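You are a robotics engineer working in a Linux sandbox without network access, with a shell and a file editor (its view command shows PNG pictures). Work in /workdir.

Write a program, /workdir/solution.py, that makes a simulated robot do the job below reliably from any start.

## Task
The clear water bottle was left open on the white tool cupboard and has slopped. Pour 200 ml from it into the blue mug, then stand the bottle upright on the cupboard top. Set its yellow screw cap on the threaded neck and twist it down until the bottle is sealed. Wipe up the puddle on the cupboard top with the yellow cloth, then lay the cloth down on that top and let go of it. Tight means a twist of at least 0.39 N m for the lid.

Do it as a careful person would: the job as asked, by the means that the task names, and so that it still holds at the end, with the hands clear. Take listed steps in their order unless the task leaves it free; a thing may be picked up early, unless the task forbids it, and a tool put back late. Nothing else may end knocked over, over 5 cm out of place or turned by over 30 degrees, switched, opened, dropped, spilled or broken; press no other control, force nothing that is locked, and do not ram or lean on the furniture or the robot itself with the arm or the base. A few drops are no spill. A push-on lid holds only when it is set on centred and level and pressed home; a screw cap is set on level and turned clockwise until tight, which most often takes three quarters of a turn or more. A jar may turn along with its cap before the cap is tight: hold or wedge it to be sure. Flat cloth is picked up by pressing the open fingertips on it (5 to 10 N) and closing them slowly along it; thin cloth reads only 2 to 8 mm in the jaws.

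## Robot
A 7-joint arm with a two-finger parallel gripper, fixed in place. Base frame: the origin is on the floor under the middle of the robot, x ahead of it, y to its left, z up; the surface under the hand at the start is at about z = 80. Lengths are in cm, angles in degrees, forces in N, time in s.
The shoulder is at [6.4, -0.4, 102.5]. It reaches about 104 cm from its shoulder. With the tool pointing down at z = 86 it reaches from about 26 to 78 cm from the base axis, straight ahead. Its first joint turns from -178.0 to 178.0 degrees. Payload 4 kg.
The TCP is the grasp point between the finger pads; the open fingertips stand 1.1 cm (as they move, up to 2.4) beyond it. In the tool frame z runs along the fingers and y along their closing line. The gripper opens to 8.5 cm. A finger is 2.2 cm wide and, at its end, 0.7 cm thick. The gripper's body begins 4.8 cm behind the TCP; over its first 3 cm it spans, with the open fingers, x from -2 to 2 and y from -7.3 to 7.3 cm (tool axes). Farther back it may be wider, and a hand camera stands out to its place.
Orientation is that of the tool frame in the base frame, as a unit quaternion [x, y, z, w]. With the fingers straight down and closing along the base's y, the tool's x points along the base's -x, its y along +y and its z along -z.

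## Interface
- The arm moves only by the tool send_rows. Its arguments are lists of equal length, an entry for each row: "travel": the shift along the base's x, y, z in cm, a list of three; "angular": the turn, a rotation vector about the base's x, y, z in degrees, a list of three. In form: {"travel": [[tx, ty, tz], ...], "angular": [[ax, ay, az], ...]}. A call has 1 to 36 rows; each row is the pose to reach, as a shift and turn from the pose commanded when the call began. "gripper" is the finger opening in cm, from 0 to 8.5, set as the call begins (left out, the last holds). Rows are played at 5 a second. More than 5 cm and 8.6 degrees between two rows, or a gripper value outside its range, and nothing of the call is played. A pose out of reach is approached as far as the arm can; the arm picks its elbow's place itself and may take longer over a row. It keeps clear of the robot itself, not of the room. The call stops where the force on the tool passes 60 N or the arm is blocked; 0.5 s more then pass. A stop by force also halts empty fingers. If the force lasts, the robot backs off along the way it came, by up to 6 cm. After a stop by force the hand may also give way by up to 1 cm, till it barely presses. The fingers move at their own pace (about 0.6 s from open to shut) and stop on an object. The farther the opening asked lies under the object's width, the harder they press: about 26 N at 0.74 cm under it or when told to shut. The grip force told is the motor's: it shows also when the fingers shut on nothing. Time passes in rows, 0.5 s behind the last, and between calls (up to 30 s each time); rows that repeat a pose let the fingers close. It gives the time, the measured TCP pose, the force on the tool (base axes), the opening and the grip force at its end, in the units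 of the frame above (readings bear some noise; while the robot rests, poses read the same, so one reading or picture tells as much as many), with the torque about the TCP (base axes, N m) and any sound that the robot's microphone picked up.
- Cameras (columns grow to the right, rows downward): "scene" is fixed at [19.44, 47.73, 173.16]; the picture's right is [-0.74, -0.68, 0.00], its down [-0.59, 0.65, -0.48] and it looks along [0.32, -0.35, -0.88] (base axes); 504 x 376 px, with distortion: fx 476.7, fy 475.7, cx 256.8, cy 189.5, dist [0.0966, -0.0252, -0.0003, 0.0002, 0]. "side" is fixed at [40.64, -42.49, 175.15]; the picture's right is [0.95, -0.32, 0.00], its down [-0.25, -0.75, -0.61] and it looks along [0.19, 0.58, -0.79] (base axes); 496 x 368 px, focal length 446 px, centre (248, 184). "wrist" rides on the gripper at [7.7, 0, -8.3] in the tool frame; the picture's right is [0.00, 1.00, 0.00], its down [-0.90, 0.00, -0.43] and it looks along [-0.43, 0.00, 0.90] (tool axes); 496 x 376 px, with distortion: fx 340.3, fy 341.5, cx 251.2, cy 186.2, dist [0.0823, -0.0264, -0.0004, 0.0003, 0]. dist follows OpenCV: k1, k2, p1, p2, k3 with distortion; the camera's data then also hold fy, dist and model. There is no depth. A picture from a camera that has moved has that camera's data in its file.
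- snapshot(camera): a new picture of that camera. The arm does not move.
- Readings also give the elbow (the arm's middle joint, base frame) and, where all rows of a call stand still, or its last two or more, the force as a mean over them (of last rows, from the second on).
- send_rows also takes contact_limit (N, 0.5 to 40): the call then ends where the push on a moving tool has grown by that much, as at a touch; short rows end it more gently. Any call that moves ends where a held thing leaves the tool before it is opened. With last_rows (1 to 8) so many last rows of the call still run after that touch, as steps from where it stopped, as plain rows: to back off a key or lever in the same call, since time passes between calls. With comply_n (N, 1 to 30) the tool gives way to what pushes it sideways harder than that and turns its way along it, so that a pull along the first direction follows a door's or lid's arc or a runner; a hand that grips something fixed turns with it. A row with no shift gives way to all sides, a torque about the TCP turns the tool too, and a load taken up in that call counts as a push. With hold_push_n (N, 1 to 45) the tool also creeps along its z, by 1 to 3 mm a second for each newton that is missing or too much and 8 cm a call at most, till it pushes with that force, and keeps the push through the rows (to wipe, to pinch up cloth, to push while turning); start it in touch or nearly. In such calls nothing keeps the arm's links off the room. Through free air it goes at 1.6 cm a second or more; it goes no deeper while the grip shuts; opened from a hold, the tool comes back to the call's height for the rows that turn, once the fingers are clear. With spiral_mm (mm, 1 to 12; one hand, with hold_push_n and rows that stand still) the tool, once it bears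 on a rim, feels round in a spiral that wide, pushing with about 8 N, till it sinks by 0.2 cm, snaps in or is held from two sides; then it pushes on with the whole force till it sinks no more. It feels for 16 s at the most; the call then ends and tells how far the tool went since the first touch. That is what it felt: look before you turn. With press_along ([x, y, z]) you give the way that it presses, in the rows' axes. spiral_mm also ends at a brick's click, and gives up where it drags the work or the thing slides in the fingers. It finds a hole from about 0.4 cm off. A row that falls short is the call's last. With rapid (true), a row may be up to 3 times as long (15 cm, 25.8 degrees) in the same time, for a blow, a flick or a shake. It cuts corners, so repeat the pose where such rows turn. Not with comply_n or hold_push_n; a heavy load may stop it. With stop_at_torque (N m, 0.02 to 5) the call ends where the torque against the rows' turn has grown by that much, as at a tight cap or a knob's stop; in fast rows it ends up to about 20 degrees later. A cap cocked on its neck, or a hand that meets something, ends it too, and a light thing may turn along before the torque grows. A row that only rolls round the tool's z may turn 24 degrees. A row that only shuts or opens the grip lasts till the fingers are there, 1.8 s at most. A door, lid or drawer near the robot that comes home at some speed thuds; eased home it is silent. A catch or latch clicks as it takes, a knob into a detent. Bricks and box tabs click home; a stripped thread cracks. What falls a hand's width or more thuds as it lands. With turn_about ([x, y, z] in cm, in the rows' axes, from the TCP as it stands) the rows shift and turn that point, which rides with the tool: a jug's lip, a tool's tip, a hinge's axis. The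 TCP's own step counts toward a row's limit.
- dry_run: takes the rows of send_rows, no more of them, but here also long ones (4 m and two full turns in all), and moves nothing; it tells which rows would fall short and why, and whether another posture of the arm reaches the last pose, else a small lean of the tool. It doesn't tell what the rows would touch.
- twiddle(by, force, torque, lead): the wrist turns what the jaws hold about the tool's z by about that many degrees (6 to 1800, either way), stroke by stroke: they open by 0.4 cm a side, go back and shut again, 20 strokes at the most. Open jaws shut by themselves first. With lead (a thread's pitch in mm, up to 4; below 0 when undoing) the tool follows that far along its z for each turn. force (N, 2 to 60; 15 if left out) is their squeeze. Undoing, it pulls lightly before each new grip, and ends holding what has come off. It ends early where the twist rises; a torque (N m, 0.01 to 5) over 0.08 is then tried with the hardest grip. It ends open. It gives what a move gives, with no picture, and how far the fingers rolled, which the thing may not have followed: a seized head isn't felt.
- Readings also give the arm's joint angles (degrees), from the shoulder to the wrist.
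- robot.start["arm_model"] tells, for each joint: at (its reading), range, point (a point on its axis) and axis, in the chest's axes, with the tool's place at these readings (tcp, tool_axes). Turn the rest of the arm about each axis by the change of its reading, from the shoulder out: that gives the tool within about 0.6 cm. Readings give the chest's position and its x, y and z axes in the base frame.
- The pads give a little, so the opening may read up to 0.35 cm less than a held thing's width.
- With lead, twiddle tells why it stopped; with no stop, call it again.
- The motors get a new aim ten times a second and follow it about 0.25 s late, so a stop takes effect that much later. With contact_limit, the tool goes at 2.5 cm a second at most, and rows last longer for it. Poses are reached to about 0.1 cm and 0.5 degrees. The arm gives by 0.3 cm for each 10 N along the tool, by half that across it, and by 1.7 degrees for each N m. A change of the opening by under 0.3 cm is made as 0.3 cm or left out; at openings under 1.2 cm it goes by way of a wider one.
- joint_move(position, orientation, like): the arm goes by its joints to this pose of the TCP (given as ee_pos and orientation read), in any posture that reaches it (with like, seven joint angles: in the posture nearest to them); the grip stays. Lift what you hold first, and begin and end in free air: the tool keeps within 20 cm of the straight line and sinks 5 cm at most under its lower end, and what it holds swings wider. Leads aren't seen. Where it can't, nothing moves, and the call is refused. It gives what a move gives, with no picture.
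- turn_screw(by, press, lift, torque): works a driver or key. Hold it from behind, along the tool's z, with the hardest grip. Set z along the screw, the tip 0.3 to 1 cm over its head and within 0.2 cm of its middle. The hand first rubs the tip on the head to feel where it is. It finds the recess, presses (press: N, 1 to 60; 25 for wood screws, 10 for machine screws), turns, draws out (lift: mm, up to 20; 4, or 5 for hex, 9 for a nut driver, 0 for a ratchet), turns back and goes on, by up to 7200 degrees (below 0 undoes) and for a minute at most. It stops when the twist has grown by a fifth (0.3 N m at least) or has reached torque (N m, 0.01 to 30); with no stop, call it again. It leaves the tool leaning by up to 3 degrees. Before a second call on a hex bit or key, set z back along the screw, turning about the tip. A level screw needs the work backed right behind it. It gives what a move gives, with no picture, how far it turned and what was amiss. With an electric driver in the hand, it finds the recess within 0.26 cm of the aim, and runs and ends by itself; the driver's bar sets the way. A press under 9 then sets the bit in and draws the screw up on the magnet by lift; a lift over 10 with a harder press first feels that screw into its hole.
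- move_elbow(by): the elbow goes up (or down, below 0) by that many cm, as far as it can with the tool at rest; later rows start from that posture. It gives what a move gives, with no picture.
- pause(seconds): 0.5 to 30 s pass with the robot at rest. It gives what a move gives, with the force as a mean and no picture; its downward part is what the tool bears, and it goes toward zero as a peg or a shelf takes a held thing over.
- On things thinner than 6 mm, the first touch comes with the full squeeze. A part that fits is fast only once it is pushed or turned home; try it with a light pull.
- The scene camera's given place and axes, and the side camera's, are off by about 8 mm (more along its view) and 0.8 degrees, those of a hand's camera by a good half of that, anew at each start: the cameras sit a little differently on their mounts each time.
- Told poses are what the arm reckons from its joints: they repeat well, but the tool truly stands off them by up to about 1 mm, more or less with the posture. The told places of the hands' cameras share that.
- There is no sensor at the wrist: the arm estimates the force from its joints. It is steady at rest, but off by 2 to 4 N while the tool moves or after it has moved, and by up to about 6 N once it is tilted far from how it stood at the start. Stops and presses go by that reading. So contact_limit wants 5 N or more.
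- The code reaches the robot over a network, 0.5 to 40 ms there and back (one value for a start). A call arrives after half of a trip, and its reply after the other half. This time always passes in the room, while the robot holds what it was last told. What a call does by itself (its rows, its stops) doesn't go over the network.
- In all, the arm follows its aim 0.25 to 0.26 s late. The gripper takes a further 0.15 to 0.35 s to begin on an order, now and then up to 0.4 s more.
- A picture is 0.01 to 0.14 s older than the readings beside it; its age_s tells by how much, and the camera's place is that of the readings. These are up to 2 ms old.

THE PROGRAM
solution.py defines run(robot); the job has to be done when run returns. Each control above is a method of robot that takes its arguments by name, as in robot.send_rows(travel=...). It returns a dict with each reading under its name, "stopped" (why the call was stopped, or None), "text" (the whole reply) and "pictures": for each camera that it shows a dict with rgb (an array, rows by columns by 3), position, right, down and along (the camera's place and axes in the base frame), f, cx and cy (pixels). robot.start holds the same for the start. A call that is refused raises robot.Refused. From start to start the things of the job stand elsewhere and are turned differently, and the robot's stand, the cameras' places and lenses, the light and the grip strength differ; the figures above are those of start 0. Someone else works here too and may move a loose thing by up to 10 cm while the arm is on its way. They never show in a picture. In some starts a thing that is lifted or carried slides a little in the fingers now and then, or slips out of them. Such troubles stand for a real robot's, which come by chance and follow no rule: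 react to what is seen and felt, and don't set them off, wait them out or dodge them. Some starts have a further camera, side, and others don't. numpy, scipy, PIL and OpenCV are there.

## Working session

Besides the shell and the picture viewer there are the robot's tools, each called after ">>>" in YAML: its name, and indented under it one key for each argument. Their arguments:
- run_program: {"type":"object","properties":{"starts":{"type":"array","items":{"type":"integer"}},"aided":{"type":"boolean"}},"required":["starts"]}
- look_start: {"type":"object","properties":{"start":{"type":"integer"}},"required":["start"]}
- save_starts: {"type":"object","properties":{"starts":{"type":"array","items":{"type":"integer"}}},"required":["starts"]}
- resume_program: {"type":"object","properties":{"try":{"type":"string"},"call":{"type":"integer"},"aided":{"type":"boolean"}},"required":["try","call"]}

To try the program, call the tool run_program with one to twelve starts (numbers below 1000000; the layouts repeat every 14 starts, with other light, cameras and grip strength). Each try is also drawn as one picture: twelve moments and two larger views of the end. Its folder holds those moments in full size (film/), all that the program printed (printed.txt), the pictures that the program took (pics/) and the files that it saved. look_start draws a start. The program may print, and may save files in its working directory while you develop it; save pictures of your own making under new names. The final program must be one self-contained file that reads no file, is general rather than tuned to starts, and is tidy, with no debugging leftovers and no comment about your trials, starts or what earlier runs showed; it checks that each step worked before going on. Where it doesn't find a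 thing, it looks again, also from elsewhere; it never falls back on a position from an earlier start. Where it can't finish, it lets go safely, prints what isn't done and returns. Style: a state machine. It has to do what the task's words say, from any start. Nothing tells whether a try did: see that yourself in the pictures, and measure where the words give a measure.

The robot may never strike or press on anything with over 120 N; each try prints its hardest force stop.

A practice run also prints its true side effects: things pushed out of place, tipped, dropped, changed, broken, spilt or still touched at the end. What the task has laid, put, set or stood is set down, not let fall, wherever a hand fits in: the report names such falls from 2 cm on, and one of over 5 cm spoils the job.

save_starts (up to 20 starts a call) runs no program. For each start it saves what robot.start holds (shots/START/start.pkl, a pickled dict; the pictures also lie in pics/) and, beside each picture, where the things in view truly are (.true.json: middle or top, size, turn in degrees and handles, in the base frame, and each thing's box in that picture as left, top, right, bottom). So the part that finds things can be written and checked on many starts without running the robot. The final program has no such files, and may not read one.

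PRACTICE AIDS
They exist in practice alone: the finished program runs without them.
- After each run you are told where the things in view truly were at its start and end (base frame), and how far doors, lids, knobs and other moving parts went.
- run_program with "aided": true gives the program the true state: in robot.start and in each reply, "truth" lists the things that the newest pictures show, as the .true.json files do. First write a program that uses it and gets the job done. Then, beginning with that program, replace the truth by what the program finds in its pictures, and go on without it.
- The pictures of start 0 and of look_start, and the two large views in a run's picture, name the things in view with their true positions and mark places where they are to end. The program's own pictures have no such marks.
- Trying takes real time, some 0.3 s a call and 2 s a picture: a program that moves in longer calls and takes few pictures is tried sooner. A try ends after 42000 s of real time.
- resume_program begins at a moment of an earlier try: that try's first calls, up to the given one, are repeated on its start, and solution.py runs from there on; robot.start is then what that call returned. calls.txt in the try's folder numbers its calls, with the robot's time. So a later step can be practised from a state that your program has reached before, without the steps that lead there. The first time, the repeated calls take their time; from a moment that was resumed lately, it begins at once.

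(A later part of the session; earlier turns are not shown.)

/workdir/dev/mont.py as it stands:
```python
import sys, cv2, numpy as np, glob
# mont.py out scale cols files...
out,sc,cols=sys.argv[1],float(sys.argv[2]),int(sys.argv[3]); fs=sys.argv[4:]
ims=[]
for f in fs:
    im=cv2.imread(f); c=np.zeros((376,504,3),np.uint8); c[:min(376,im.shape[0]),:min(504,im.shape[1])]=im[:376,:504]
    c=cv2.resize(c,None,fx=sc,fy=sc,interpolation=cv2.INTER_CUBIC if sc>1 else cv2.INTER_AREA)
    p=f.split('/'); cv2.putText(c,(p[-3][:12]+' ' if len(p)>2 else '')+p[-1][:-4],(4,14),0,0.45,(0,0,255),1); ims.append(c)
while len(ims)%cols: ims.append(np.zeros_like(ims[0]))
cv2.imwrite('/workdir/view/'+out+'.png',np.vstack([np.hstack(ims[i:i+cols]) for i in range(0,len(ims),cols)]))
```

```bash
cd /workdir; cat > /tmp/m.py <<'E'
import sys,cv2,numpy as np
run,out,scale,cols=sys.argv[1],sys.argv[2],float(sys.argv[3]),int(sys.argv[4])
ims=[]
for n in sys.argv[5:]:
    im=cv2.imread(f'/workdir/runs/{run}/pics/{n}.png'); im=cv2.resize(im,(int(496*scale),int(376*scale)),interpolation=cv2.INTER_AREA); cv2.putText(im,n,(5,15),0,0.5,(0,0,255),1); ims.append(im)
while len(ims)%cols: ims.append(np.zeros_like(ims[0]))
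cv2.imwrite(f'/workdir/view/{out}.png',np.vstack([np.hstack(ims[i:i+cols]) for i in range(0,len(ims),cols)]))
E
cp /tmp/m.py dev/mont.py; python3 dev/mont.py 053_start1034 a 0.8 4 140_wrist 143_wrist 146_wrist 150_wrist 234_wrist 240_wrist 243_wrist 316_wrist 397_wrist 407_wrist 556_wrist 634_wrist; cat src/p2_vision.py
```

```text
from p1_core import *


# -------------------------------------------------------------------- seeing

class View:
    """A picture with its camera (x right, y down, z along) and its colours."""

    def __init__(self, picture):
        axes = np.column_stack([picture["right"], picture["down"], picture["along"]])
        self.told = Pose(np.array(picture["position"], float), Rotation.from_matrix(axes).as_matrix())
        self.camera = self.told
        self.lens = np.array([[picture["f"], 0, picture["cx"]],
                              [0, picture.get("fy", picture["f"]), picture["cy"]], [0, 0, 1]], float)
        self.distortion = np.array(picture.get("dist", np.zeros(5)), float)
        rgb = np.asarray(picture["rgb"], np.float32) + 4
        grey = rgb[(rgb.min(2) > 0.7 * rgb.max(2)) & (rgb.min(2) > 60) & (rgb.max(2) < 254)]
        cast = np.median(grey / grey.mean(1, keepdims=True), axis=0) if len(grey) > 500 else np.ones(3)
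        self.rgb = rgb / cast.astype(np.float32)
        red, green, blue = self.rgb.transpose(2, 0, 1)
        brightest = np.maximum(self.rgb.max(2), 45)
        yellowness = (np.minimum(red, green) - blue) / brightest
        self.yellow = np.clip((yellowness - 0.2) / 0.25, 0, 1)
        self.pale_yellow = np.clip((yellowness - 0.11) / 0.2, 0, 1)  # thin things blur into what is behind them
        self.blue = np.clip(((blue - np.maximum(red, 0.7 * green)) / brightest - 0.25) / 0.25, 0, 1)
        self.light = np.log(self.rgb.mean(2))
        self.tint = np.log((green + blue) / (2 * red))  # water is a little blue-green
        self.clear = np.ones(red.shape, np.float32)  # 0 where the hand is in the way
        self.found = {}  # name -> place of each thing that shows

    def project(self, points):
        """Pixels of points in the base frame; far outside for what is beside or behind the camera."""
        x, y, z = np.moveaxis(self.camera.to_local(points), -1, 0)
        outside = np.hypot(x, y) > 1.3 * z
        x, y = x / np.maximum(z, 1e-6), y / np.maximum(z, 1e-6)
        k1, k2, p1, p2, k3 = self.distortion
        r2 = np.minimum(x * x + y * y, 2.0)
        gain = 1 + r2 * (k1 + r2 * (k2 + r2 * k3))
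        column = x * gain + 2 * p1 * x * y + p2 * (r2 + 2 * x * x)
        row = y * gain + 2 * p2 * x * y + p1 * (r2 + 2 * y * y)
        pixels = np.stack([column, row], -1) * np.diag(self.lens)[:2] + self.lens[:2, 2]
        return np.where(outside[..., None], np.clip(pixels * 3, -3000, 3000) - (z <= 0)[..., None] * 9000, pixels)

    def slopes(self, pixels):
        """Rays through pixels in the camera's axes, each with z = 1."""
        flat = cv2.undistortPoints(np.array(pixels, float).reshape(-1, 1, 2), self.lens, self.distortion)[:, 0]
        return np.column_stack([flat, np.ones(len(flat))])

    def on_level(self, pixels, height):
        """Where the rays through pixels meet a level above the cupboard top."""
        rays = self.slopes(pixels) @ self.camera.R.T
        return self.camera.p + rays * ((TOP + height - self.camera.p[2]) / rays[:, 2:])

    def sample(self, image, points):
        """An image's values at a table of points, NaN where they do not show."""
        pixels = self.project(points).astype(np.float32)
        return cv2.remap(np.where(self.clear > 0, image, np.float32(np.nan)), pixels[..., 0], pixels[..., 1],
                         cv2.INTER_LINEAR, borderValue=np.nan)

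    def paint(self, points):
        """Mask of the convex body with these corners."""
        mask = np.zeros(self.clear.shape, np.uint8)
        hull = cv2.convexHull(np.round(self.project(points) * 16).astype(np.int32))
        return cv2.fillConvexPoly(mask, hull, 255, cv2.LINE_AA, 4).astype(np.float32) / 255

    def hide_fingers(self, tool, opening):
        half, tip = opening / 2, fingertip(opening)
        for side in (-1, 1):
            corners = [(x * wide, side * (half + y), z) for x in (-1, 1)
                       for wide, z, out in ((1.5, tip + 0.3, 1.2), (1.7, -1.5, 2.4), (2.2, -3.0, 2.8))
                       for y in (-0.35, out)]
            self.clear[self.paint(tool.to_base(corners)) > 0] = 0


# Round things: colour, radius, heights of the coloured part's foot and top, radius of the
# opening on top, and the least fit at which the thing counts as seen.
Shape = namedtuple("Shape", "colour radius low high mouth least")
SHAPES = dict(
    cap=Shape("yellow", CAP_RADIUS - 0.03, 0.0, CAP_HEIGHT - 0.05, 0.0, 0.45),
    bottle=Shape("pale_yellow", RING_RADIUS, RING_HEIGHT, RING_HEIGHT + 0.45, 1.3, 0.25),
    mug=Shape("blue", MUG_RADIUS, 0.2, MUG_HEIGHT, 3.6, 0.22),
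    tape=Shape("blue", TAPE_RADIUS, 0.0, TAPE_HEIGHT, 4.1, 0.55))
CAPPED = Shape("yellow", CAP_RADIUS - 0.03, RING_HEIGHT, CAP_SEAT + CAP_HEIGHT - 0.05, 0.0, 0.45)


def match_shape(view, shape, foot):
    """Slides a round thing's outline over its colour; gives how well it fits and where its foot is."""
    middle = (shape.low + shape.high) / 2
    colour = getattr(view, shape.colour) * view.clear
    for reach in (0.8, 0.25, 0.1):
        anchor = view.project(at_height(foot, middle))
        size = view.lens[0, 0] * shape.radius / np.linalg.norm(at_height(foot, middle) - view.camera.p)
        ends = cylinder(foot, shape.radius, shape.high, shape.low)
        body = view.paint(ends)
        if not 3 < size < 150 or body.sum() < 20:
            return 0.0, foot
        coloured = body * (1 - view.paint(circle(at_height(foot, shape.high), shape.mouth)) * (shape.mouth > 0))
        width = 2 * int(max(2, size / 4)) + 1
        around = cv2.dilate(body, cv2.getStructuringElement(cv2.MORPH_ELLIPSE, (width, width))) - coloured
        x, y, w, h = cv2.boundingRect(np.uint8(coloured + around > 0))
        pad = int(max(3, reach * size))
        window = np.pad(colour, pad)[y:y + h + 2 * pad, x:x + w + 2 * pad]
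        fits = cv2.matchTemplate(cv2.GaussianBlur(window, (0, 0), 1.2),
                                 (coloured - around)[y:y + h, x:x + w], cv2.TM_CCORR)
        foot = at_height(view.on_level(anchor + peak(fits) - pad, middle)[0], 0)
    pixels = view.project(ends)
    whole = (pixels > 1).all() and (pixels < np.array(colour.shape[::-1]) - 2).all()
    if not whole or (coloured * view.clear).sum() < 0.93 * coloured.sum():
        return 0.0, foot
    return (colour * coloured).sum() / coloured.sum() - 1.5 * (colour * around).sum() / around.sum(), foot


def peak(scores):
    """Column and row of the highest score, to a fraction of a cell."""
    row, column = np.array(np.unravel_index(scores[1:-1, 1:-1].argmax(), np.subtract(scores.shape, 2))) + 1
    lines = scores[row, column - 1:column + 2], scores[row - 1:row + 2, column]
    return np.array([column, row]) + [np.clip((c - a) / max(4 * b - 2 * a - 2 * c, 1e-6), -1, 1) for a, b, c in lines]


def refine(scores, guess, steps, reach=4):
    """The best of ever finer grids round a guess, and its score."""
    grid = np.array(list(product(range(-reach, reach + 1), repeat=len(guess))), float)
    for step in steps:
        guesses = guess + grid * step
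        found = scores(guesses)
        guess = guesses[found.argmax()]
    return guess, found.max()


def blobs(mask, least):
    """Outlines of a mask's patches of at least so many pixels, the largest first."""
    outlines, _ = cv2.findContours(np.uint8(mask), cv2.RETR_EXTERNAL, cv2.CHAIN_APPROX_NONE)
    sized = [(cv2.contourArea(cv2.convexHull(outline)), outline[:, 0]) for outline in outlines]
    return [outline for area, outline in sorted(sized, key=lambda pair: -pair[0]) if area >= least]


def furniture_marks(gap):
    """Pairs of points on the furniture, so far apart, of which the first looks darker than the second."""
    left, right, front, high = CABINET_LEFT, CABINET_RIGHT, CABINET_FRONT, CABINET_HEIGHT
    pairs = []

    def add(start, end, count, dark, bright):
        pairs.extend((point + dark, point + bright) for point in np.linspace(start, end, count))

    half = gap / 2
    for side in (-1, 1):
        add((side * HALF_WIDTH, -17, 0), (side * HALF_WIDTH, 10, 0), 7, (side * half, 0, 0), (-side * half, 0, 0))
    add((-37, HALF_DEPTH, 0), (left - 2, HALF_DEPTH, 0), 16, (0, min(half, 1), 0), (0, -half, 0))
    drawers = (right - left - 1.3) / 4, (high - 0.5) / 3
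    if gap > 1.5:
        add((-37, -HALF_DEPTH - 2, 0), (37, -HALF_DEPTH - 2, 0), 16, (0, -half, 0), (0, half, 0))
        add((left + 2, front, 0), (right - 2, front, 0), 12, (0, 0, 3.5), (0, -gap, 0))
        add((left + 2, front, high), (right - 2, front, high), 12, (0, 0, -4.5), (0, gap, 0))
        for u, out in ((left, -1), (right, 1)):
            add((u, front, 4), (u, front, high - 5), 8, (-3 * out, 0, 0), (half * out, 0, 0))
        for column, row in product(range(4), range(3)):
            u, h = left + 0.65 + (column + 0.5) * drawers[0], row * drawers[1]
            add((u, front, h), (u, front, h), 1, (0, -0.8, 5.3), (0, 0, 7.6))
        return np.array(pairs)
    for side in (-1, 1):
        add((-37, -HALF_DEPTH - 0.15, 0), (37, -HALF_DEPTH - 0.15, 0), 24, (0, 0, 0), (0, side * gap, 0))
        for column, row in product(range(5), range(3)):
            u, h = left + 0.65 + column * drawers[0], row * drawers[1]
            if 0 <= column + side / 2 <= 4:
                add((u, front, h + 1.8), (u, front, h + 4.2), 2, (side * gap, 0, 0), (0, 0, 0))
        for column, row in product(range(4), range(4)):
            u, h = left + 0.65 + (column + 0.5) * drawers[0], 0.25 + row * drawers[1]
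            if 0 <= row + side / 2 <= 3:
                add((u - 3.6, front, h), (u + 3.6, front, h), 2, (0, 0, side * gap), (0, 0, 0))
    return np.array(pairs)


def frame_at(place):
    """The cupboard's frame for a place given as (x, y, heading)."""
    return Pose(at_height(place, 0), rotation(UP, place[2]))


def furniture_scores(views, marks, blur, places):
    """How well the furniture's marks show for each of its places (x, y, heading)."""
    total = np.zeros(len(places))
    for view in views:
        light = cv2.GaussianBlur(view.light, (0, 0), blur)
        for index in np.array_split(np.arange(len(places)), len(places) // 1500 + 1):
            points = marks.reshape(-1, 3) @ rotation(UP, places[index, 2]).transpose(0, 2, 1)
            points += np.column_stack([places[index, :2], np.full(len(index), TOP)])[:, None]
            seen = view.sample(light, points)
            total[index] += np.nansum(np.tanh((seen[:, 1::2] - seen[:, ::2]) / 0.25), axis=1)
    return total / len(marks)


def refine_furniture(views, place, stages):
    """Narrows the furniture's place down in stages of (gap of the marks, step, blur); gives it with its score."""
    for gap, step, blur in stages:
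        scores = partial(furniture_scores, views, furniture_marks(gap), blur)
        place, score = refine(scores, place, [step * np.array([1, 1, 1.6])], 3)
    return place, score


def search_furniture(views, cloth):
    """The furniture's place, given a point on its top and that its front faces the robot."""
    u, v, heading = np.array(list(product(np.arange(-34, 35, 2.0), np.arange(-14, 15, 2.0), range(0, 360, 4)))).T
    turns = rotation(UP, heading)
    middles = cloth - u[:, None] * turns[:, :, 0] - v[:, None] * turns[:, :, 1]
    facing = (middles[:, :2] * turns[:, :2, 1]).sum(1) > HALF_DEPTH + 10
    places = np.column_stack([middles[:, :2], heading])[facing]
    scores = furniture_scores(views, furniture_marks(4.0), 3.0, places)
    refined = [refine_furniture(views, places[i], [(2.0, 0.6, 1.5)]) for i in np.argsort(-scores)[:12]]
    return max(refined, key=itemgetter(1))[0]


def round_edge(view, image, contrast, radius, middles, mask=None):
    """How clearly an image falls off outwards across a level circle, for each middle that it may have."""
    inner, outer = (middles[:, None] + circle(np.zeros(3), radius + beyond, 72) for beyond in (-0.09, 0.09))
    steps = np.tanh((view.sample(image, inner) - view.sample(image, outer)) / contrast)
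    if mask is not None:
        steps *= view.sample(mask, outer)
    return np.nansum(steps, axis=1) / steps.shape[1]


def water_in_mug(view):
    """What the mug holds (ml), by the depth of the water's edge under the rim; None if no edge shows."""
    whiteness = cv2.GaussianBlur(np.log(view.rgb[..., 0] / view.rgb[..., 2]), (0, 0), 0.7)

    def rim_at(offsets):
        return at_height(view.found["mug"], MUG_HEIGHT) + offsets @ view.camera.R.T

    offset, _ = refine(lambda offsets: round_edge(view, whiteness, 0.4, MUG_RADIUS - 0.1, rim_at(offsets)),
                       np.zeros(3), np.outer([1, 0.35, 0.12], [0.12, 0.12, 0.4]), 5)
    rim, depths = rim_at(offset), np.arange(0.6, MUG_HEIGHT - MUG_FLOOR, 0.02)
    scores = round_edge(view, cv2.GaussianBlur(view.tint, (0, 0), 1.2), 0.08, MUG_BORE, rim - np.outer(depths, UP),
                        view.paint(circle(rim, MUG_BORE + 0.1)))
    if scores.max() < 0.07:
        return None
    weights = np.maximum(scores - 0.7 * scores.max(), 0) * (np.abs(depths - depths[scores.argmax()]) < 0.4)
    return np.pi * MUG_BORE ** 2 * (MUG_HEIGHT - MUG_FLOOR - np.average(depths, weights=weights))


def has_crisp_edge(view, outline):
    """Whether the light steps up across most of an outline on the top; a shadow fades out instead."""
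    across = np.cross(np.roll(outline, -2, axis=0) - np.roll(outline, 2, axis=0), UP)
    across *= np.sign(((outline - middle_of(outline)) * across).sum())
    across /= np.maximum(np.linalg.norm(across, axis=1, keepdims=True), 1e-6)
    outer, inner = view.sample(cv2.GaussianBlur(view.light, (0, 0), 0.8),
                               np.stack([outline + 0.6 * across, outline - 0.3 * across]))
    return np.mean(outer - inner > 0.05) > 0.65


def wet_patches(view, room, cell=0.25):
    """Outlines of the crisp patches on the top that are darker and bluer than the paint round them."""
    u, v = np.meshgrid(np.arange(1.5 - HALF_WIDTH, HALF_WIDTH - 1.5, cell),
                       np.arange(0.7 - HALF_DEPTH, HALF_DEPTH - 2, cell))
    points = room.frame.to_base(np.stack([u, v, 0 * u], -1))
    cabinet = list(product((CABINET_LEFT - 1, CABINET_RIGHT + 1), (CABINET_FRONT - 2, WALL), (0, CABINET_HEIGHT)))
    hidden = view.paint(room.frame.to_base(cabinet)) + cv2.dilate(view.yellow + view.blue, np.ones((7, 7)))
    for _, foot, radius, height in room.cylinders():
        hidden += view.paint(cylinder(foot, radius + 0.6, height))
    bare = view.sample(hidden, points) < 0.1
    if bare.sum() * cell ** 2 < 100:
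        return []
    wet = bare
    for image, least in ((-view.light, 0.04), (view.tint, 0.02)):
        values = view.sample(cv2.GaussianBlur(image, (0, 0), 1.5), points)
        values = np.where(bare, values - np.median(values[bare]), 0) / least
        paint = cv2.medianBlur(np.uint8(np.clip(128 + 10 * values, 0, 255)), int(9 / cell) * 2 + 1)
        wet = wet & (values - (paint - 128.0) / 10 > 1)
    wet = cv2.morphologyEx(np.uint8(wet), cv2.MORPH_OPEN, np.ones((4, 4)))
    patches = [points[outline[:, 1], outline[:, 0]] for outline in blobs(wet, 1.5 / cell ** 2)]
    return [patch for patch in patches if has_crisp_edge(view, patch)]
```

View /workdir/view/a.png

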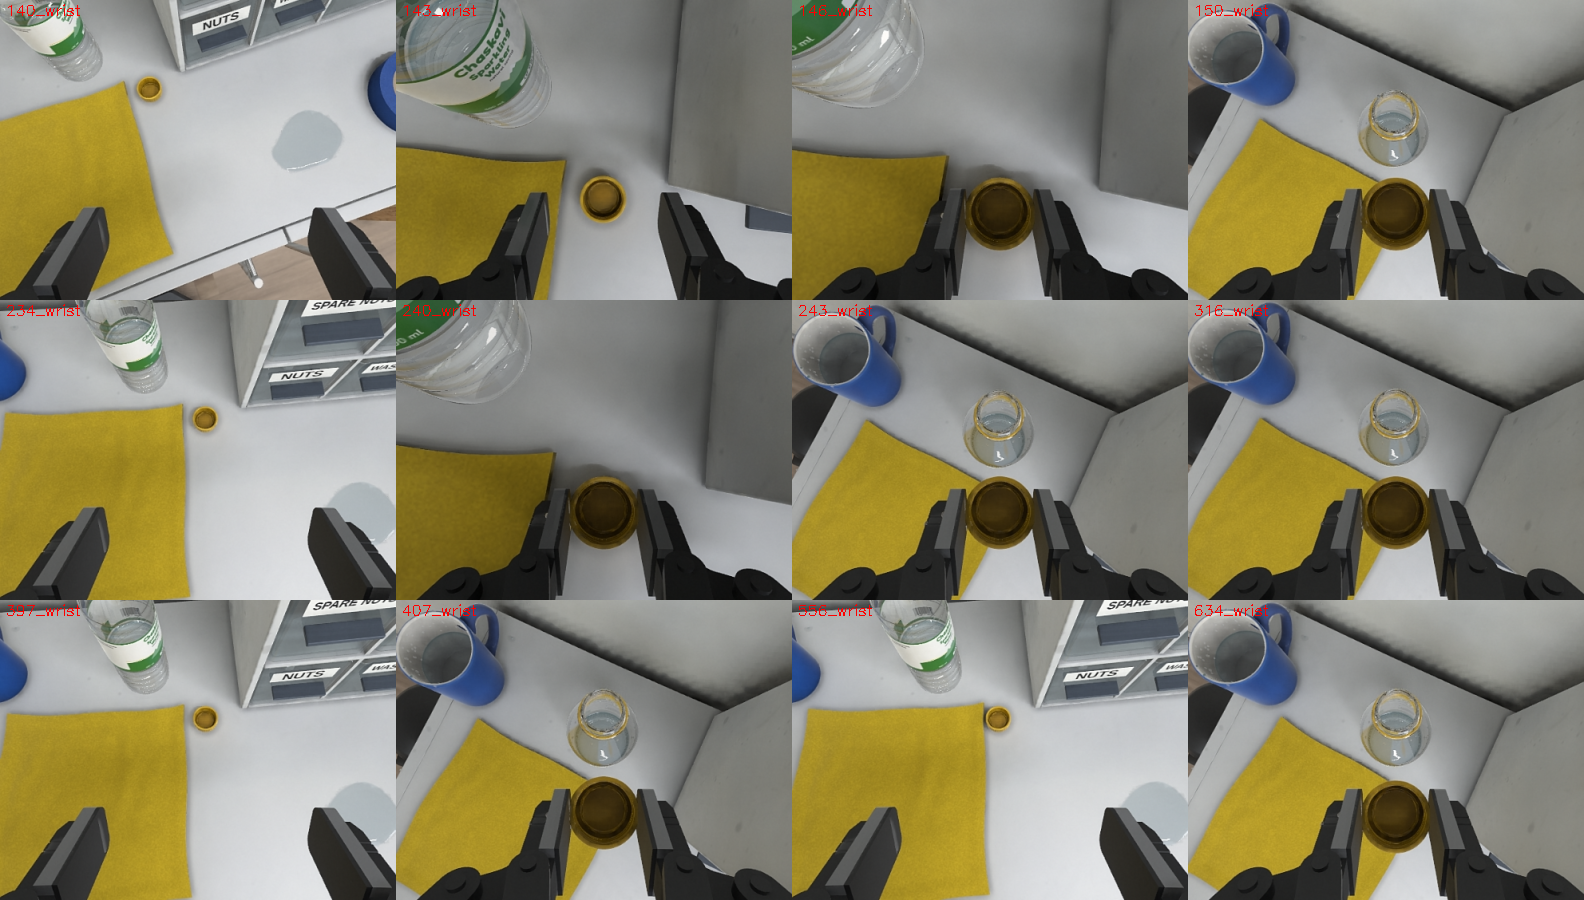

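```bash
cd /workdir; python3 dev/mont.py 053_start1034 a 0.8 4 005_wrist 094_side 119_wrist 122_wrist 127_wrist 131_wrist 134_wrist 140_wrist; sed -n 96,126p runs/053_start1034/calls.txt | tr '\n' ';'; cat src/p4_job.py
```

```text
96 145.1 s snapshot;97 148.3 s joint_move;98 148.3 s snapshot;99 151.7 s joint_move;100 154.9 s joint_move;101 154.9 s snapshot;102 164.6 s joint_move;103 168.6 s joint_move;104 169.9 s send_rows;105 169.9 s snapshot;106 171.8 s send_rows;107 174.0 s send_rows;108 174.0 s snapshot;109 176.8 s send_rows;110 178.5 s send_rows;111 178.5 s snapshot;112 180.3 s send_rows;113 181.2 s send_rows;114 185.5 s joint_move;115 186.8 s send_rows;116 186.8 s snapshot;117 189.4 s joint_move;118 190.9 s send_rows;119 190.9 s snapshot;120 192.7 s send_rows;121 194.9 s send_rows;122 194.9 s snapshot;123 197.5 s send_rows;124 198.6 s send_rows;125 198.6 s snapshot;126 200.5 s send_rows;from p3_eyes import *


# ------------------------------------------------------------------ planning

CARRY_HEIGHT = 1.8  # of the bottle's foot
CAP_OPENING = 5.0
LEANS = 0, 10, 20, 30, 38  # of the tool from straight down, for more reach
HAND_CAMERA = 7.7, 0.0, -8.3  # in the tool frame
PAST_CAP = 2.2  # what lies so far aside shows just beside a cap in the fingers
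CLOTH_OPENING = 6.5
WEDGE_TILT = 40.0
WEDGE_TWIST = 36.0

Stroke = namedtuple("Stroke", "heading lean span")
Wedge = namedtuple("Wedge", "grip stood tilting away slide")


def bottle_balls(tool, foot, heights=(3, 7, 11, 13, 17, 20.5)):
    """Balls round the upright bottle, in the frame of the tool that holds it."""
    return np.array([[*tool.to_local(foot + h * UP), np.interp(h, [13, 19], [BOTTLE_RADIUS, 1.6])] for h in heights])


def cap_grip(under, heading, lean, tip_height):
    """Tool pose with the pads on a cap, given the middle of the cap's underside."""
    axes = pointing(heading, 90 - lean)
    off_middle = 0.45 * np.sin(np.radians(lean)) * axes[:, 0]
    return Pose(under + tip_height * UP - fingertip(2 * CAP_RADIUS) * axes[:, 2] + off_middle, axes)


def sighting(foot, axes, aside=5.0):
    """Tool pose from which the hand camera sees the bottle's neck, so far aside from the fingers' line."""
    return Pose(at_height(foot, RING_HEIGHT + 0.2) - axes @ [aside, 0, 8.8], axes)


def tips_at(point, height, heading, lean, opening=0.0):
    """Tool pose with the fingertips' lower edge that high over a point."""
    axes = pointing(heading, 90 - lean)
    return Pose(at_height(point, height + 1.1 * np.sin(np.radians(lean))) - fingertip(opening) * axes[:, 2], axes)


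class Moves:
    """Chooses how each step is done, for the room as it is and the arm as it stands."""

    def __init__(self, arm, kinematics, room):
        self.arm, self.kinematics, self.room = arm, kinematics, room
        self.planner = Planner(kinematics, room)
        self.rate = self.planner.rate
        self.grip_pitch, self.grip_height = 0.0, GRASP_HEIGHT  # of the hand on the bottle

    def view(self, camera_pose, target, distance, turn, pitch, roll):
        """A place to look at a point from, turned about so far left of straight at the wall."""
        def plan(more_turn, more_pitch, farther):
            heading, reach = self.room.ahead + turn + more_turn, distance + farther
            if not self.room.in_sight(target - reach * direction(heading, pitch + more_pitch), target):
                return None
            found = self.rate([camera_pose(target, heading, pitch + more_pitch, reach, roll)], 8.5,
                              penalty=abs(more_turn) / 90 + abs(more_pitch) / 30 + abs(farther) / 20)
            return found and found._replace(cost=found.cost + np.abs(found.joints - self.arm.joints).max() / 300)

        return best(plan(*option) for option in product(range(-60, 61, 15), (-16, -8, 0, 8, 16), (-6, 0, 6, 12)))

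    # The bottle, held by its body

    def grasp(self):
        def plan(turn, pitch, opening):
            grasp = Pose(at_height(self.room.places["bottle"], GRASP_HEIGHT), pointing(self.room.ahead + turn, pitch))
            return self.rate(dense([grasp.backed(9).moved(11 * UP), grasp.backed(5.5), grasp]), opening, ("bottle",),
                             penalty=abs(turn + 15) / 300 + (pitch - 10) / 40 + (8.5 - opening) / 2,
                             detail=(pitch, opening))

        return best(plan(*option) for option in product(range(-88, 73, 8), (10, 18, 26), (8.5, 7.5)))

    def bottle_pose(self, foot, heading):
        """Tool pose with the upright bottle in the hand."""
        return Pose(foot + self.grip_height * UP, pointing(heading, self.grip_pitch))

    def pour_pose(self, heading, side, tilt):
        """Tool pose with the bottle tilted to one side and its lip led over the mug."""
        towards = direction(heading + 90 * side)
        short = np.interp(tilt, [0, 55, 72], [11.5, 2.0, 0.8])
        height = np.interp(tilt, [0, 30, 60, 75, 82, 90, 100],
                           [BOTTLE_HEIGHT + CARRY_HEIGHT, 21.2, 15.7, 13.1, 12.1, 11.2, 10.6])
        for_camera = np.interp(tilt, [60, 85], [0, (self.grip_pitch - 10) / 14])  # it passes the mug's rim
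        lip = at_height(self.room.places["mug"] - short * towards, height + for_camera)
        upright = self.bottle_pose(lip - BOTTLE_HEIGHT * UP - LIP_RADIUS * towards, heading)
        return upright.turned(np.cross(UP, towards), tilt, lip)

    def _with_bottle(self, path, skip=(), **options):
        load = bottle_balls(self.arm.pose, self.arm.pose.p - self.grip_height * UP)
        return self.rate(path, self.arm.width, skip, load, (self.arm.bend,), **options)

    def _carry(self, goal):
        """The way for the upright bottle to a pose: direct, or round by the open part of the top."""
        here = self.arm.pose
        ways = [[]] + [[Pose(self.room.point(u, v, here.height), axes)] for axes in (goal.R, here.R)
                       for u, v in ((-20, 4), (-20, -3), (-30, -3), (-14, -10))]
        plans = []
        for way in ways:
            plans.append(self._with_bottle(dense([here, *way, goal]), penalty=0.2 * len(way), detail=[*way, goal]))
            if plans[0] and plans[0].cost < 0.4:
                break
        return best(plans)

    def pour(self):
        plans = []
        for turn, side in product(range(-80, 81, 10), (1, -1)):
            heading = self.room.ahead + turn
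            tilting = [self.pour_pose(heading, side, tilt) for tilt in np.linspace(0, 98, 11)]
            over_handle = max(0.0, -direction(heading + 90 * side) @ direction(self.room.handle)) ** 6
            penalty = 0.3 * over_handle + abs(turn + 20) / 300
            hand = self.rate(tilting, self.arm.width, bends=(self.arm.bend,))
            tip = hand and self._with_bottle(tilting, ("mug",), penalty=penalty + hand.cost / 2)
            way = tip and self._carry(tilting[0])
            plans.append(way and way._replace(cost=way.cost + tip.cost, detail=(way.detail, heading, side)))
        return best(plans)

    def stand(self):
        """Where to stand the bottle: well off the cloth, near the corner, in easy reach and with room for the hand."""
        room = self.room

        def drawback(spot):
            elbow_room = room.distance(at_height(spot, 25), ("top", *room.places))
            return (apart(spot, room.point(CABINET_LEFT - 12, WALL - 12)) / 30
                    + max(0, 4.5 - room.free_radius(spot)) / 2 + max(0, 6.5 - room.gap_to("cloth", spot)) / 5
                    + max(0, apart(spot, self.kinematics.shoulder) - 61) / 25 + max(0, 12 - elbow_room) / 5
                    + max(0, 15 - apart(spot, room.places["cap"])) / 4)

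        spots = [room.point(u, v) for u, v in product(np.arange(-34, 20, 1.0), np.arange(-15, 16, 1.0))]
        spots = [spot for spot in spots if room.gap_to("cloth", spot) > 5.4 and room.free_radius(spot) > 3.3]
        chosen = None
        for cost, spot in sorted(((drawback(spot), spot) for spot in spots), key=itemgetter(0))[::2]:
            if chosen and cost > chosen.cost - 0.25:
                break
            for heading in room.ahead + np.arange(-75, 61, 15):
                down = self.bottle_pose(spot, heading)
                leave = self.rate(dense([down, down.backed(6), down.backed(9).moved(11 * UP)]), 8.5,
                                  bends=(self.arm.bend,))
                way = leave and self._carry(down.moved(CARRY_HEIGHT * UP))
                turn = np.linalg.norm(turn_between(self.arm.pose.R, down.R))
                chosen = best([chosen, way and leave._replace(cost=cost + way.cost + leave.cost + turn / 400,
                                                              detail=way.detail)])
        return chosen

    # The cap

    def _hides(self, tool, point):
        """A penalty if the hand camera would see a yellow thing at that point against the cloth."""
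        ray = point - tool.to_base(HAND_CAMERA)
        return np.clip(1 - self.room.gap_to("cloth", point + ray * (TOP - point[2]) / ray[2]) / 4, 0, 1)

    def _stroke(self, lean):
        """The best stroke for running the cap down with the tool leaning so far."""
        under = at_height(self.room.places["bottle"], CAP_SEAT + 0.2)

        def plan(turn, span):
            stroke = Stroke(self.room.ahead + turn + span / 2, lean, span)
            grip = cap_grip(under, stroke.heading, lean, 0.25)
            hover = sighting(under, grip.R, PAST_CAP)
            path = [hover, grip.moved(3 * UP), grip, *arc(grip, -UP, span, under, 15)]
            return self.rate(path, CAP_OPENING, ("bottle", "cap"), bends=(1,), detail=stroke,
                             penalty=(110 - span) / 150 + lean / 20 + self._hides(hover, under))

        return best(plan(*option) for option in product(range(-180, 180, 10), (110, 80, 55)))

    def thread(self):
        return best(self._stroke(lean) for lean in LEANS)

    def pick_cap(self):
        """Picks the cap up so that the hand can also set it on and run it down."""
        plans = []
        for lean in LEANS:
            stroke = self._stroke(lean)
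            for turn in range(-180, 180, 20) if stroke else ():
                grip = cap_grip(self.room.places["cap"], stroke.detail.heading + turn, lean,
                                0.2 + 1.1 * np.sin(np.radians(lean)))
                high = grip.raised_to(stroke.path[0].height)
                path = dense([grip.moved(6.5 * UP), grip, high, stroke.path[0]])
                plans.append(self.rate(path, CAP_OPENING, ("cap",), bends=(1,), penalty=stroke.cost + abs(turn) / 900,
                                       detail=(grip, high, stroke.detail)))
            if best(plans) and best(plans).cost < (lean + 10) / 20:
                break
        return best(plans)

    def wedge(self):
        """Plans the grip on the cap and the way into the corner, with the twist at its end."""
        room, foot = self.room, self.room.places["bottle"]
        under = at_height(foot, CAP_SEAT)
        plans = []
        for skew, slide in product((0, -8, 8, -16, 16), (4, 7, 10, 13, 16)):
            inwards = room.ahead - 45 + skew
            away = -direction(inwards)
            pivot = room.point(CABINET_LEFT - 2.8, WALL - 2.2) + FOOT_RADIUS * np.cos(np.radians(WEDGE_TILT)) * away
            start = pivot + (slide - FOOT_RADIUS) * away
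            track = np.linspace(pivot + 2 * away, start, 6)
            if min(room.free_radius(point, ("bottle",)) for point in track) < 3.2:
                continue
            # A cap that merely lies on the neck shows by coming down beside it.
            carrying = apart(start, foot) / 30 + 1.5 * (apart(start, foot) < 3.4)
            for lean, turn in product(LEANS, (0, -15, 15)):
                grip = cap_grip(under, inwards + WEDGE_TWIST / 2 + turn, lean, 0.1)
                stood = grip.moved(start - foot)
                tilting = arc(stood, np.cross(UP, away), WEDGE_TILT, start + FOOT_RADIUS * away, 2.5)
                wedged = tilting[-1].moved(-slide * away)
                axis = direction(inwards, 90 - WEDGE_TILT)
                path = (dense([sighting(foot, grip.R), grip.moved(3 * UP), grip, stood])
                        + tilting[3::4] + through([tilting[-1], wedged])
                        + arc(wedged, axis, WEDGE_TWIST, wedged.to_base(grip.to_local(under)), 12))
                plans.append(self.rate(path, 4.0, ("bottle",), bottle_balls(grip, foot, (6, 10, 13)),
                                       penalty=lean / 20 + abs(skew) / 20 + abs(turn) / 40 + carrying,
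                                       detail=Wedge(grip, stood, tilting, away, slide)))
        return best(plans)

    # The cloth

    def pinch(self):
        def plan(turn, lean):
            pinch = tips_at(self.room.place_of("cloth"), 0.5, self.room.ahead + turn, lean, CLOTH_OPENING)
            return self.rate(dense([pinch.moved(18 * UP), pinch]), CLOTH_OPENING, bends=(1,),
                             penalty=lean / 20 + abs(turn + 90) / 200)

        return best(plan(*option) for option in product(range(-150, 91, 15), (0, 10, 20)))

    def _lanes(self):
        """Ends of the strokes that cover the puddle, kept off the things beside it."""
        room = self.room
        local = room.frame.to_local(room.outlines["puddle"])
        low, high = local.min(0), local.max(0)
        ends = []
        for lane, v in enumerate(np.linspace(low[1] + 0.6, high[1] - 0.6, int((high[1] - low[1]) / 3) + 2)):
            points = [room.point(u, v) for u in np.arange(low[0] - 3.5, high[0] + 1.5, 0.5)]
            points = [point for point in points if room.free_radius(point, ("puddle", "cloth")) > 5.8]
            ends += [points[0], points[-1]][::(-1) ** lane] if points else []
        return ends

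    def wipe(self):
        here, ends = self.arm.pose, self._lanes()

        def plan(turn, lean):
            poses = [tips_at(end, 1.7, self.room.ahead + turn, lean) for end in ends]
            above = poses[0].moved(-12 * self.room.frame.R[:, 0]).raised_to(here.height)
            return self.rate(dense([here, above, *poses]), 0.7, bends=(self.arm.bend,),
                             penalty=lean / 30 + abs(turn + 90) / 200, detail=(above, poses))

        return best(plan(*option) for option in product(range(-150, 31, 15), (0, 10, 20, 30, 40))) if ends else None
```

View /workdir/view/a.png

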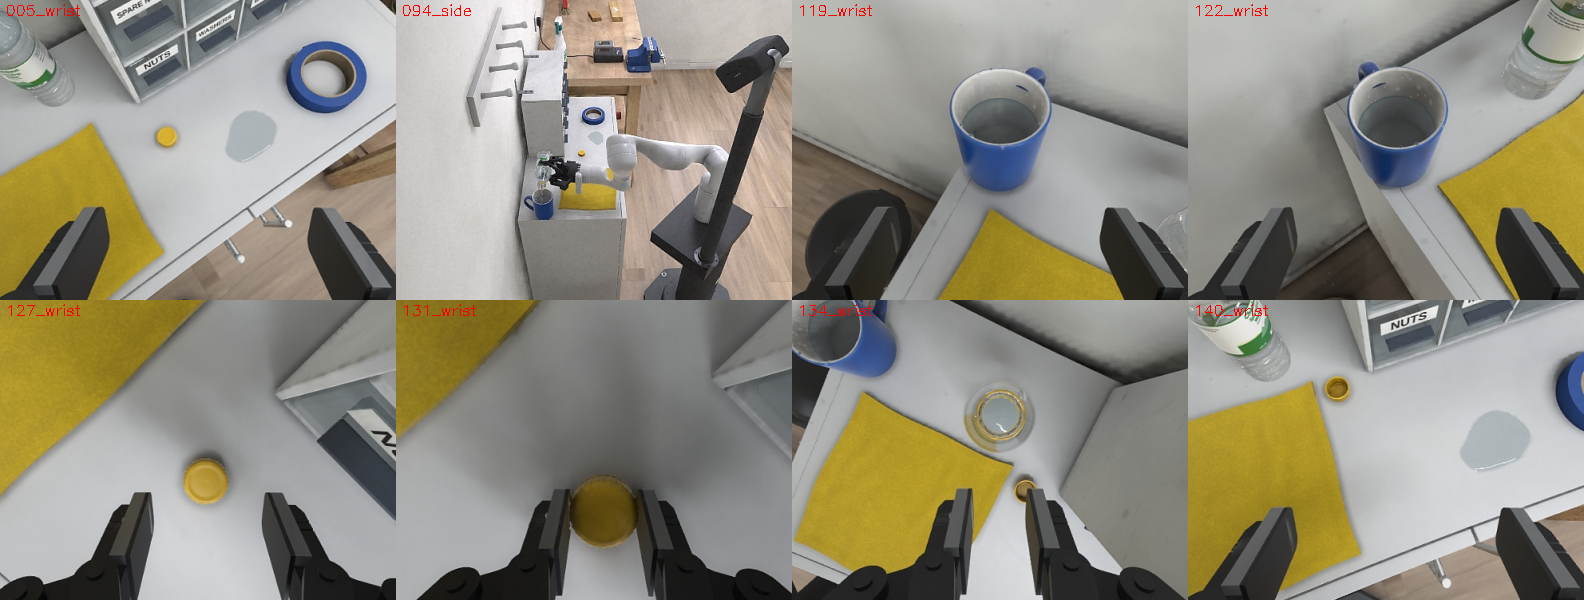

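```bash
cd /workdir; for f in runs/*/log.txt; do n=$(grep -c '^take_cap' $f); [ $n -gt 0 ] && echo "$(dirname $f | cut -c6-) take_cap=$n back=$(grep -c '^put_cap_back' $f) regrip=$(grep -c '^regrip_cap' $f) save=$(grep -c '^save_bottle' $f) cloth=$(grep -c '^take_cloth' $f)"; done | column -c 200; grep -h '!' runs/*/log.txt | grep -v refused | sed 's/^ *! [0-9]* //' | cut -c1-150 | sed 's/[0-9.]\+/N/g' | sort | uniq -c | sort -rn | head -20
```

```text
      3 send_rows stopped in row N: the held thing left the tool; the commanded pose is now the measured one Nonebash: column: command not found
```

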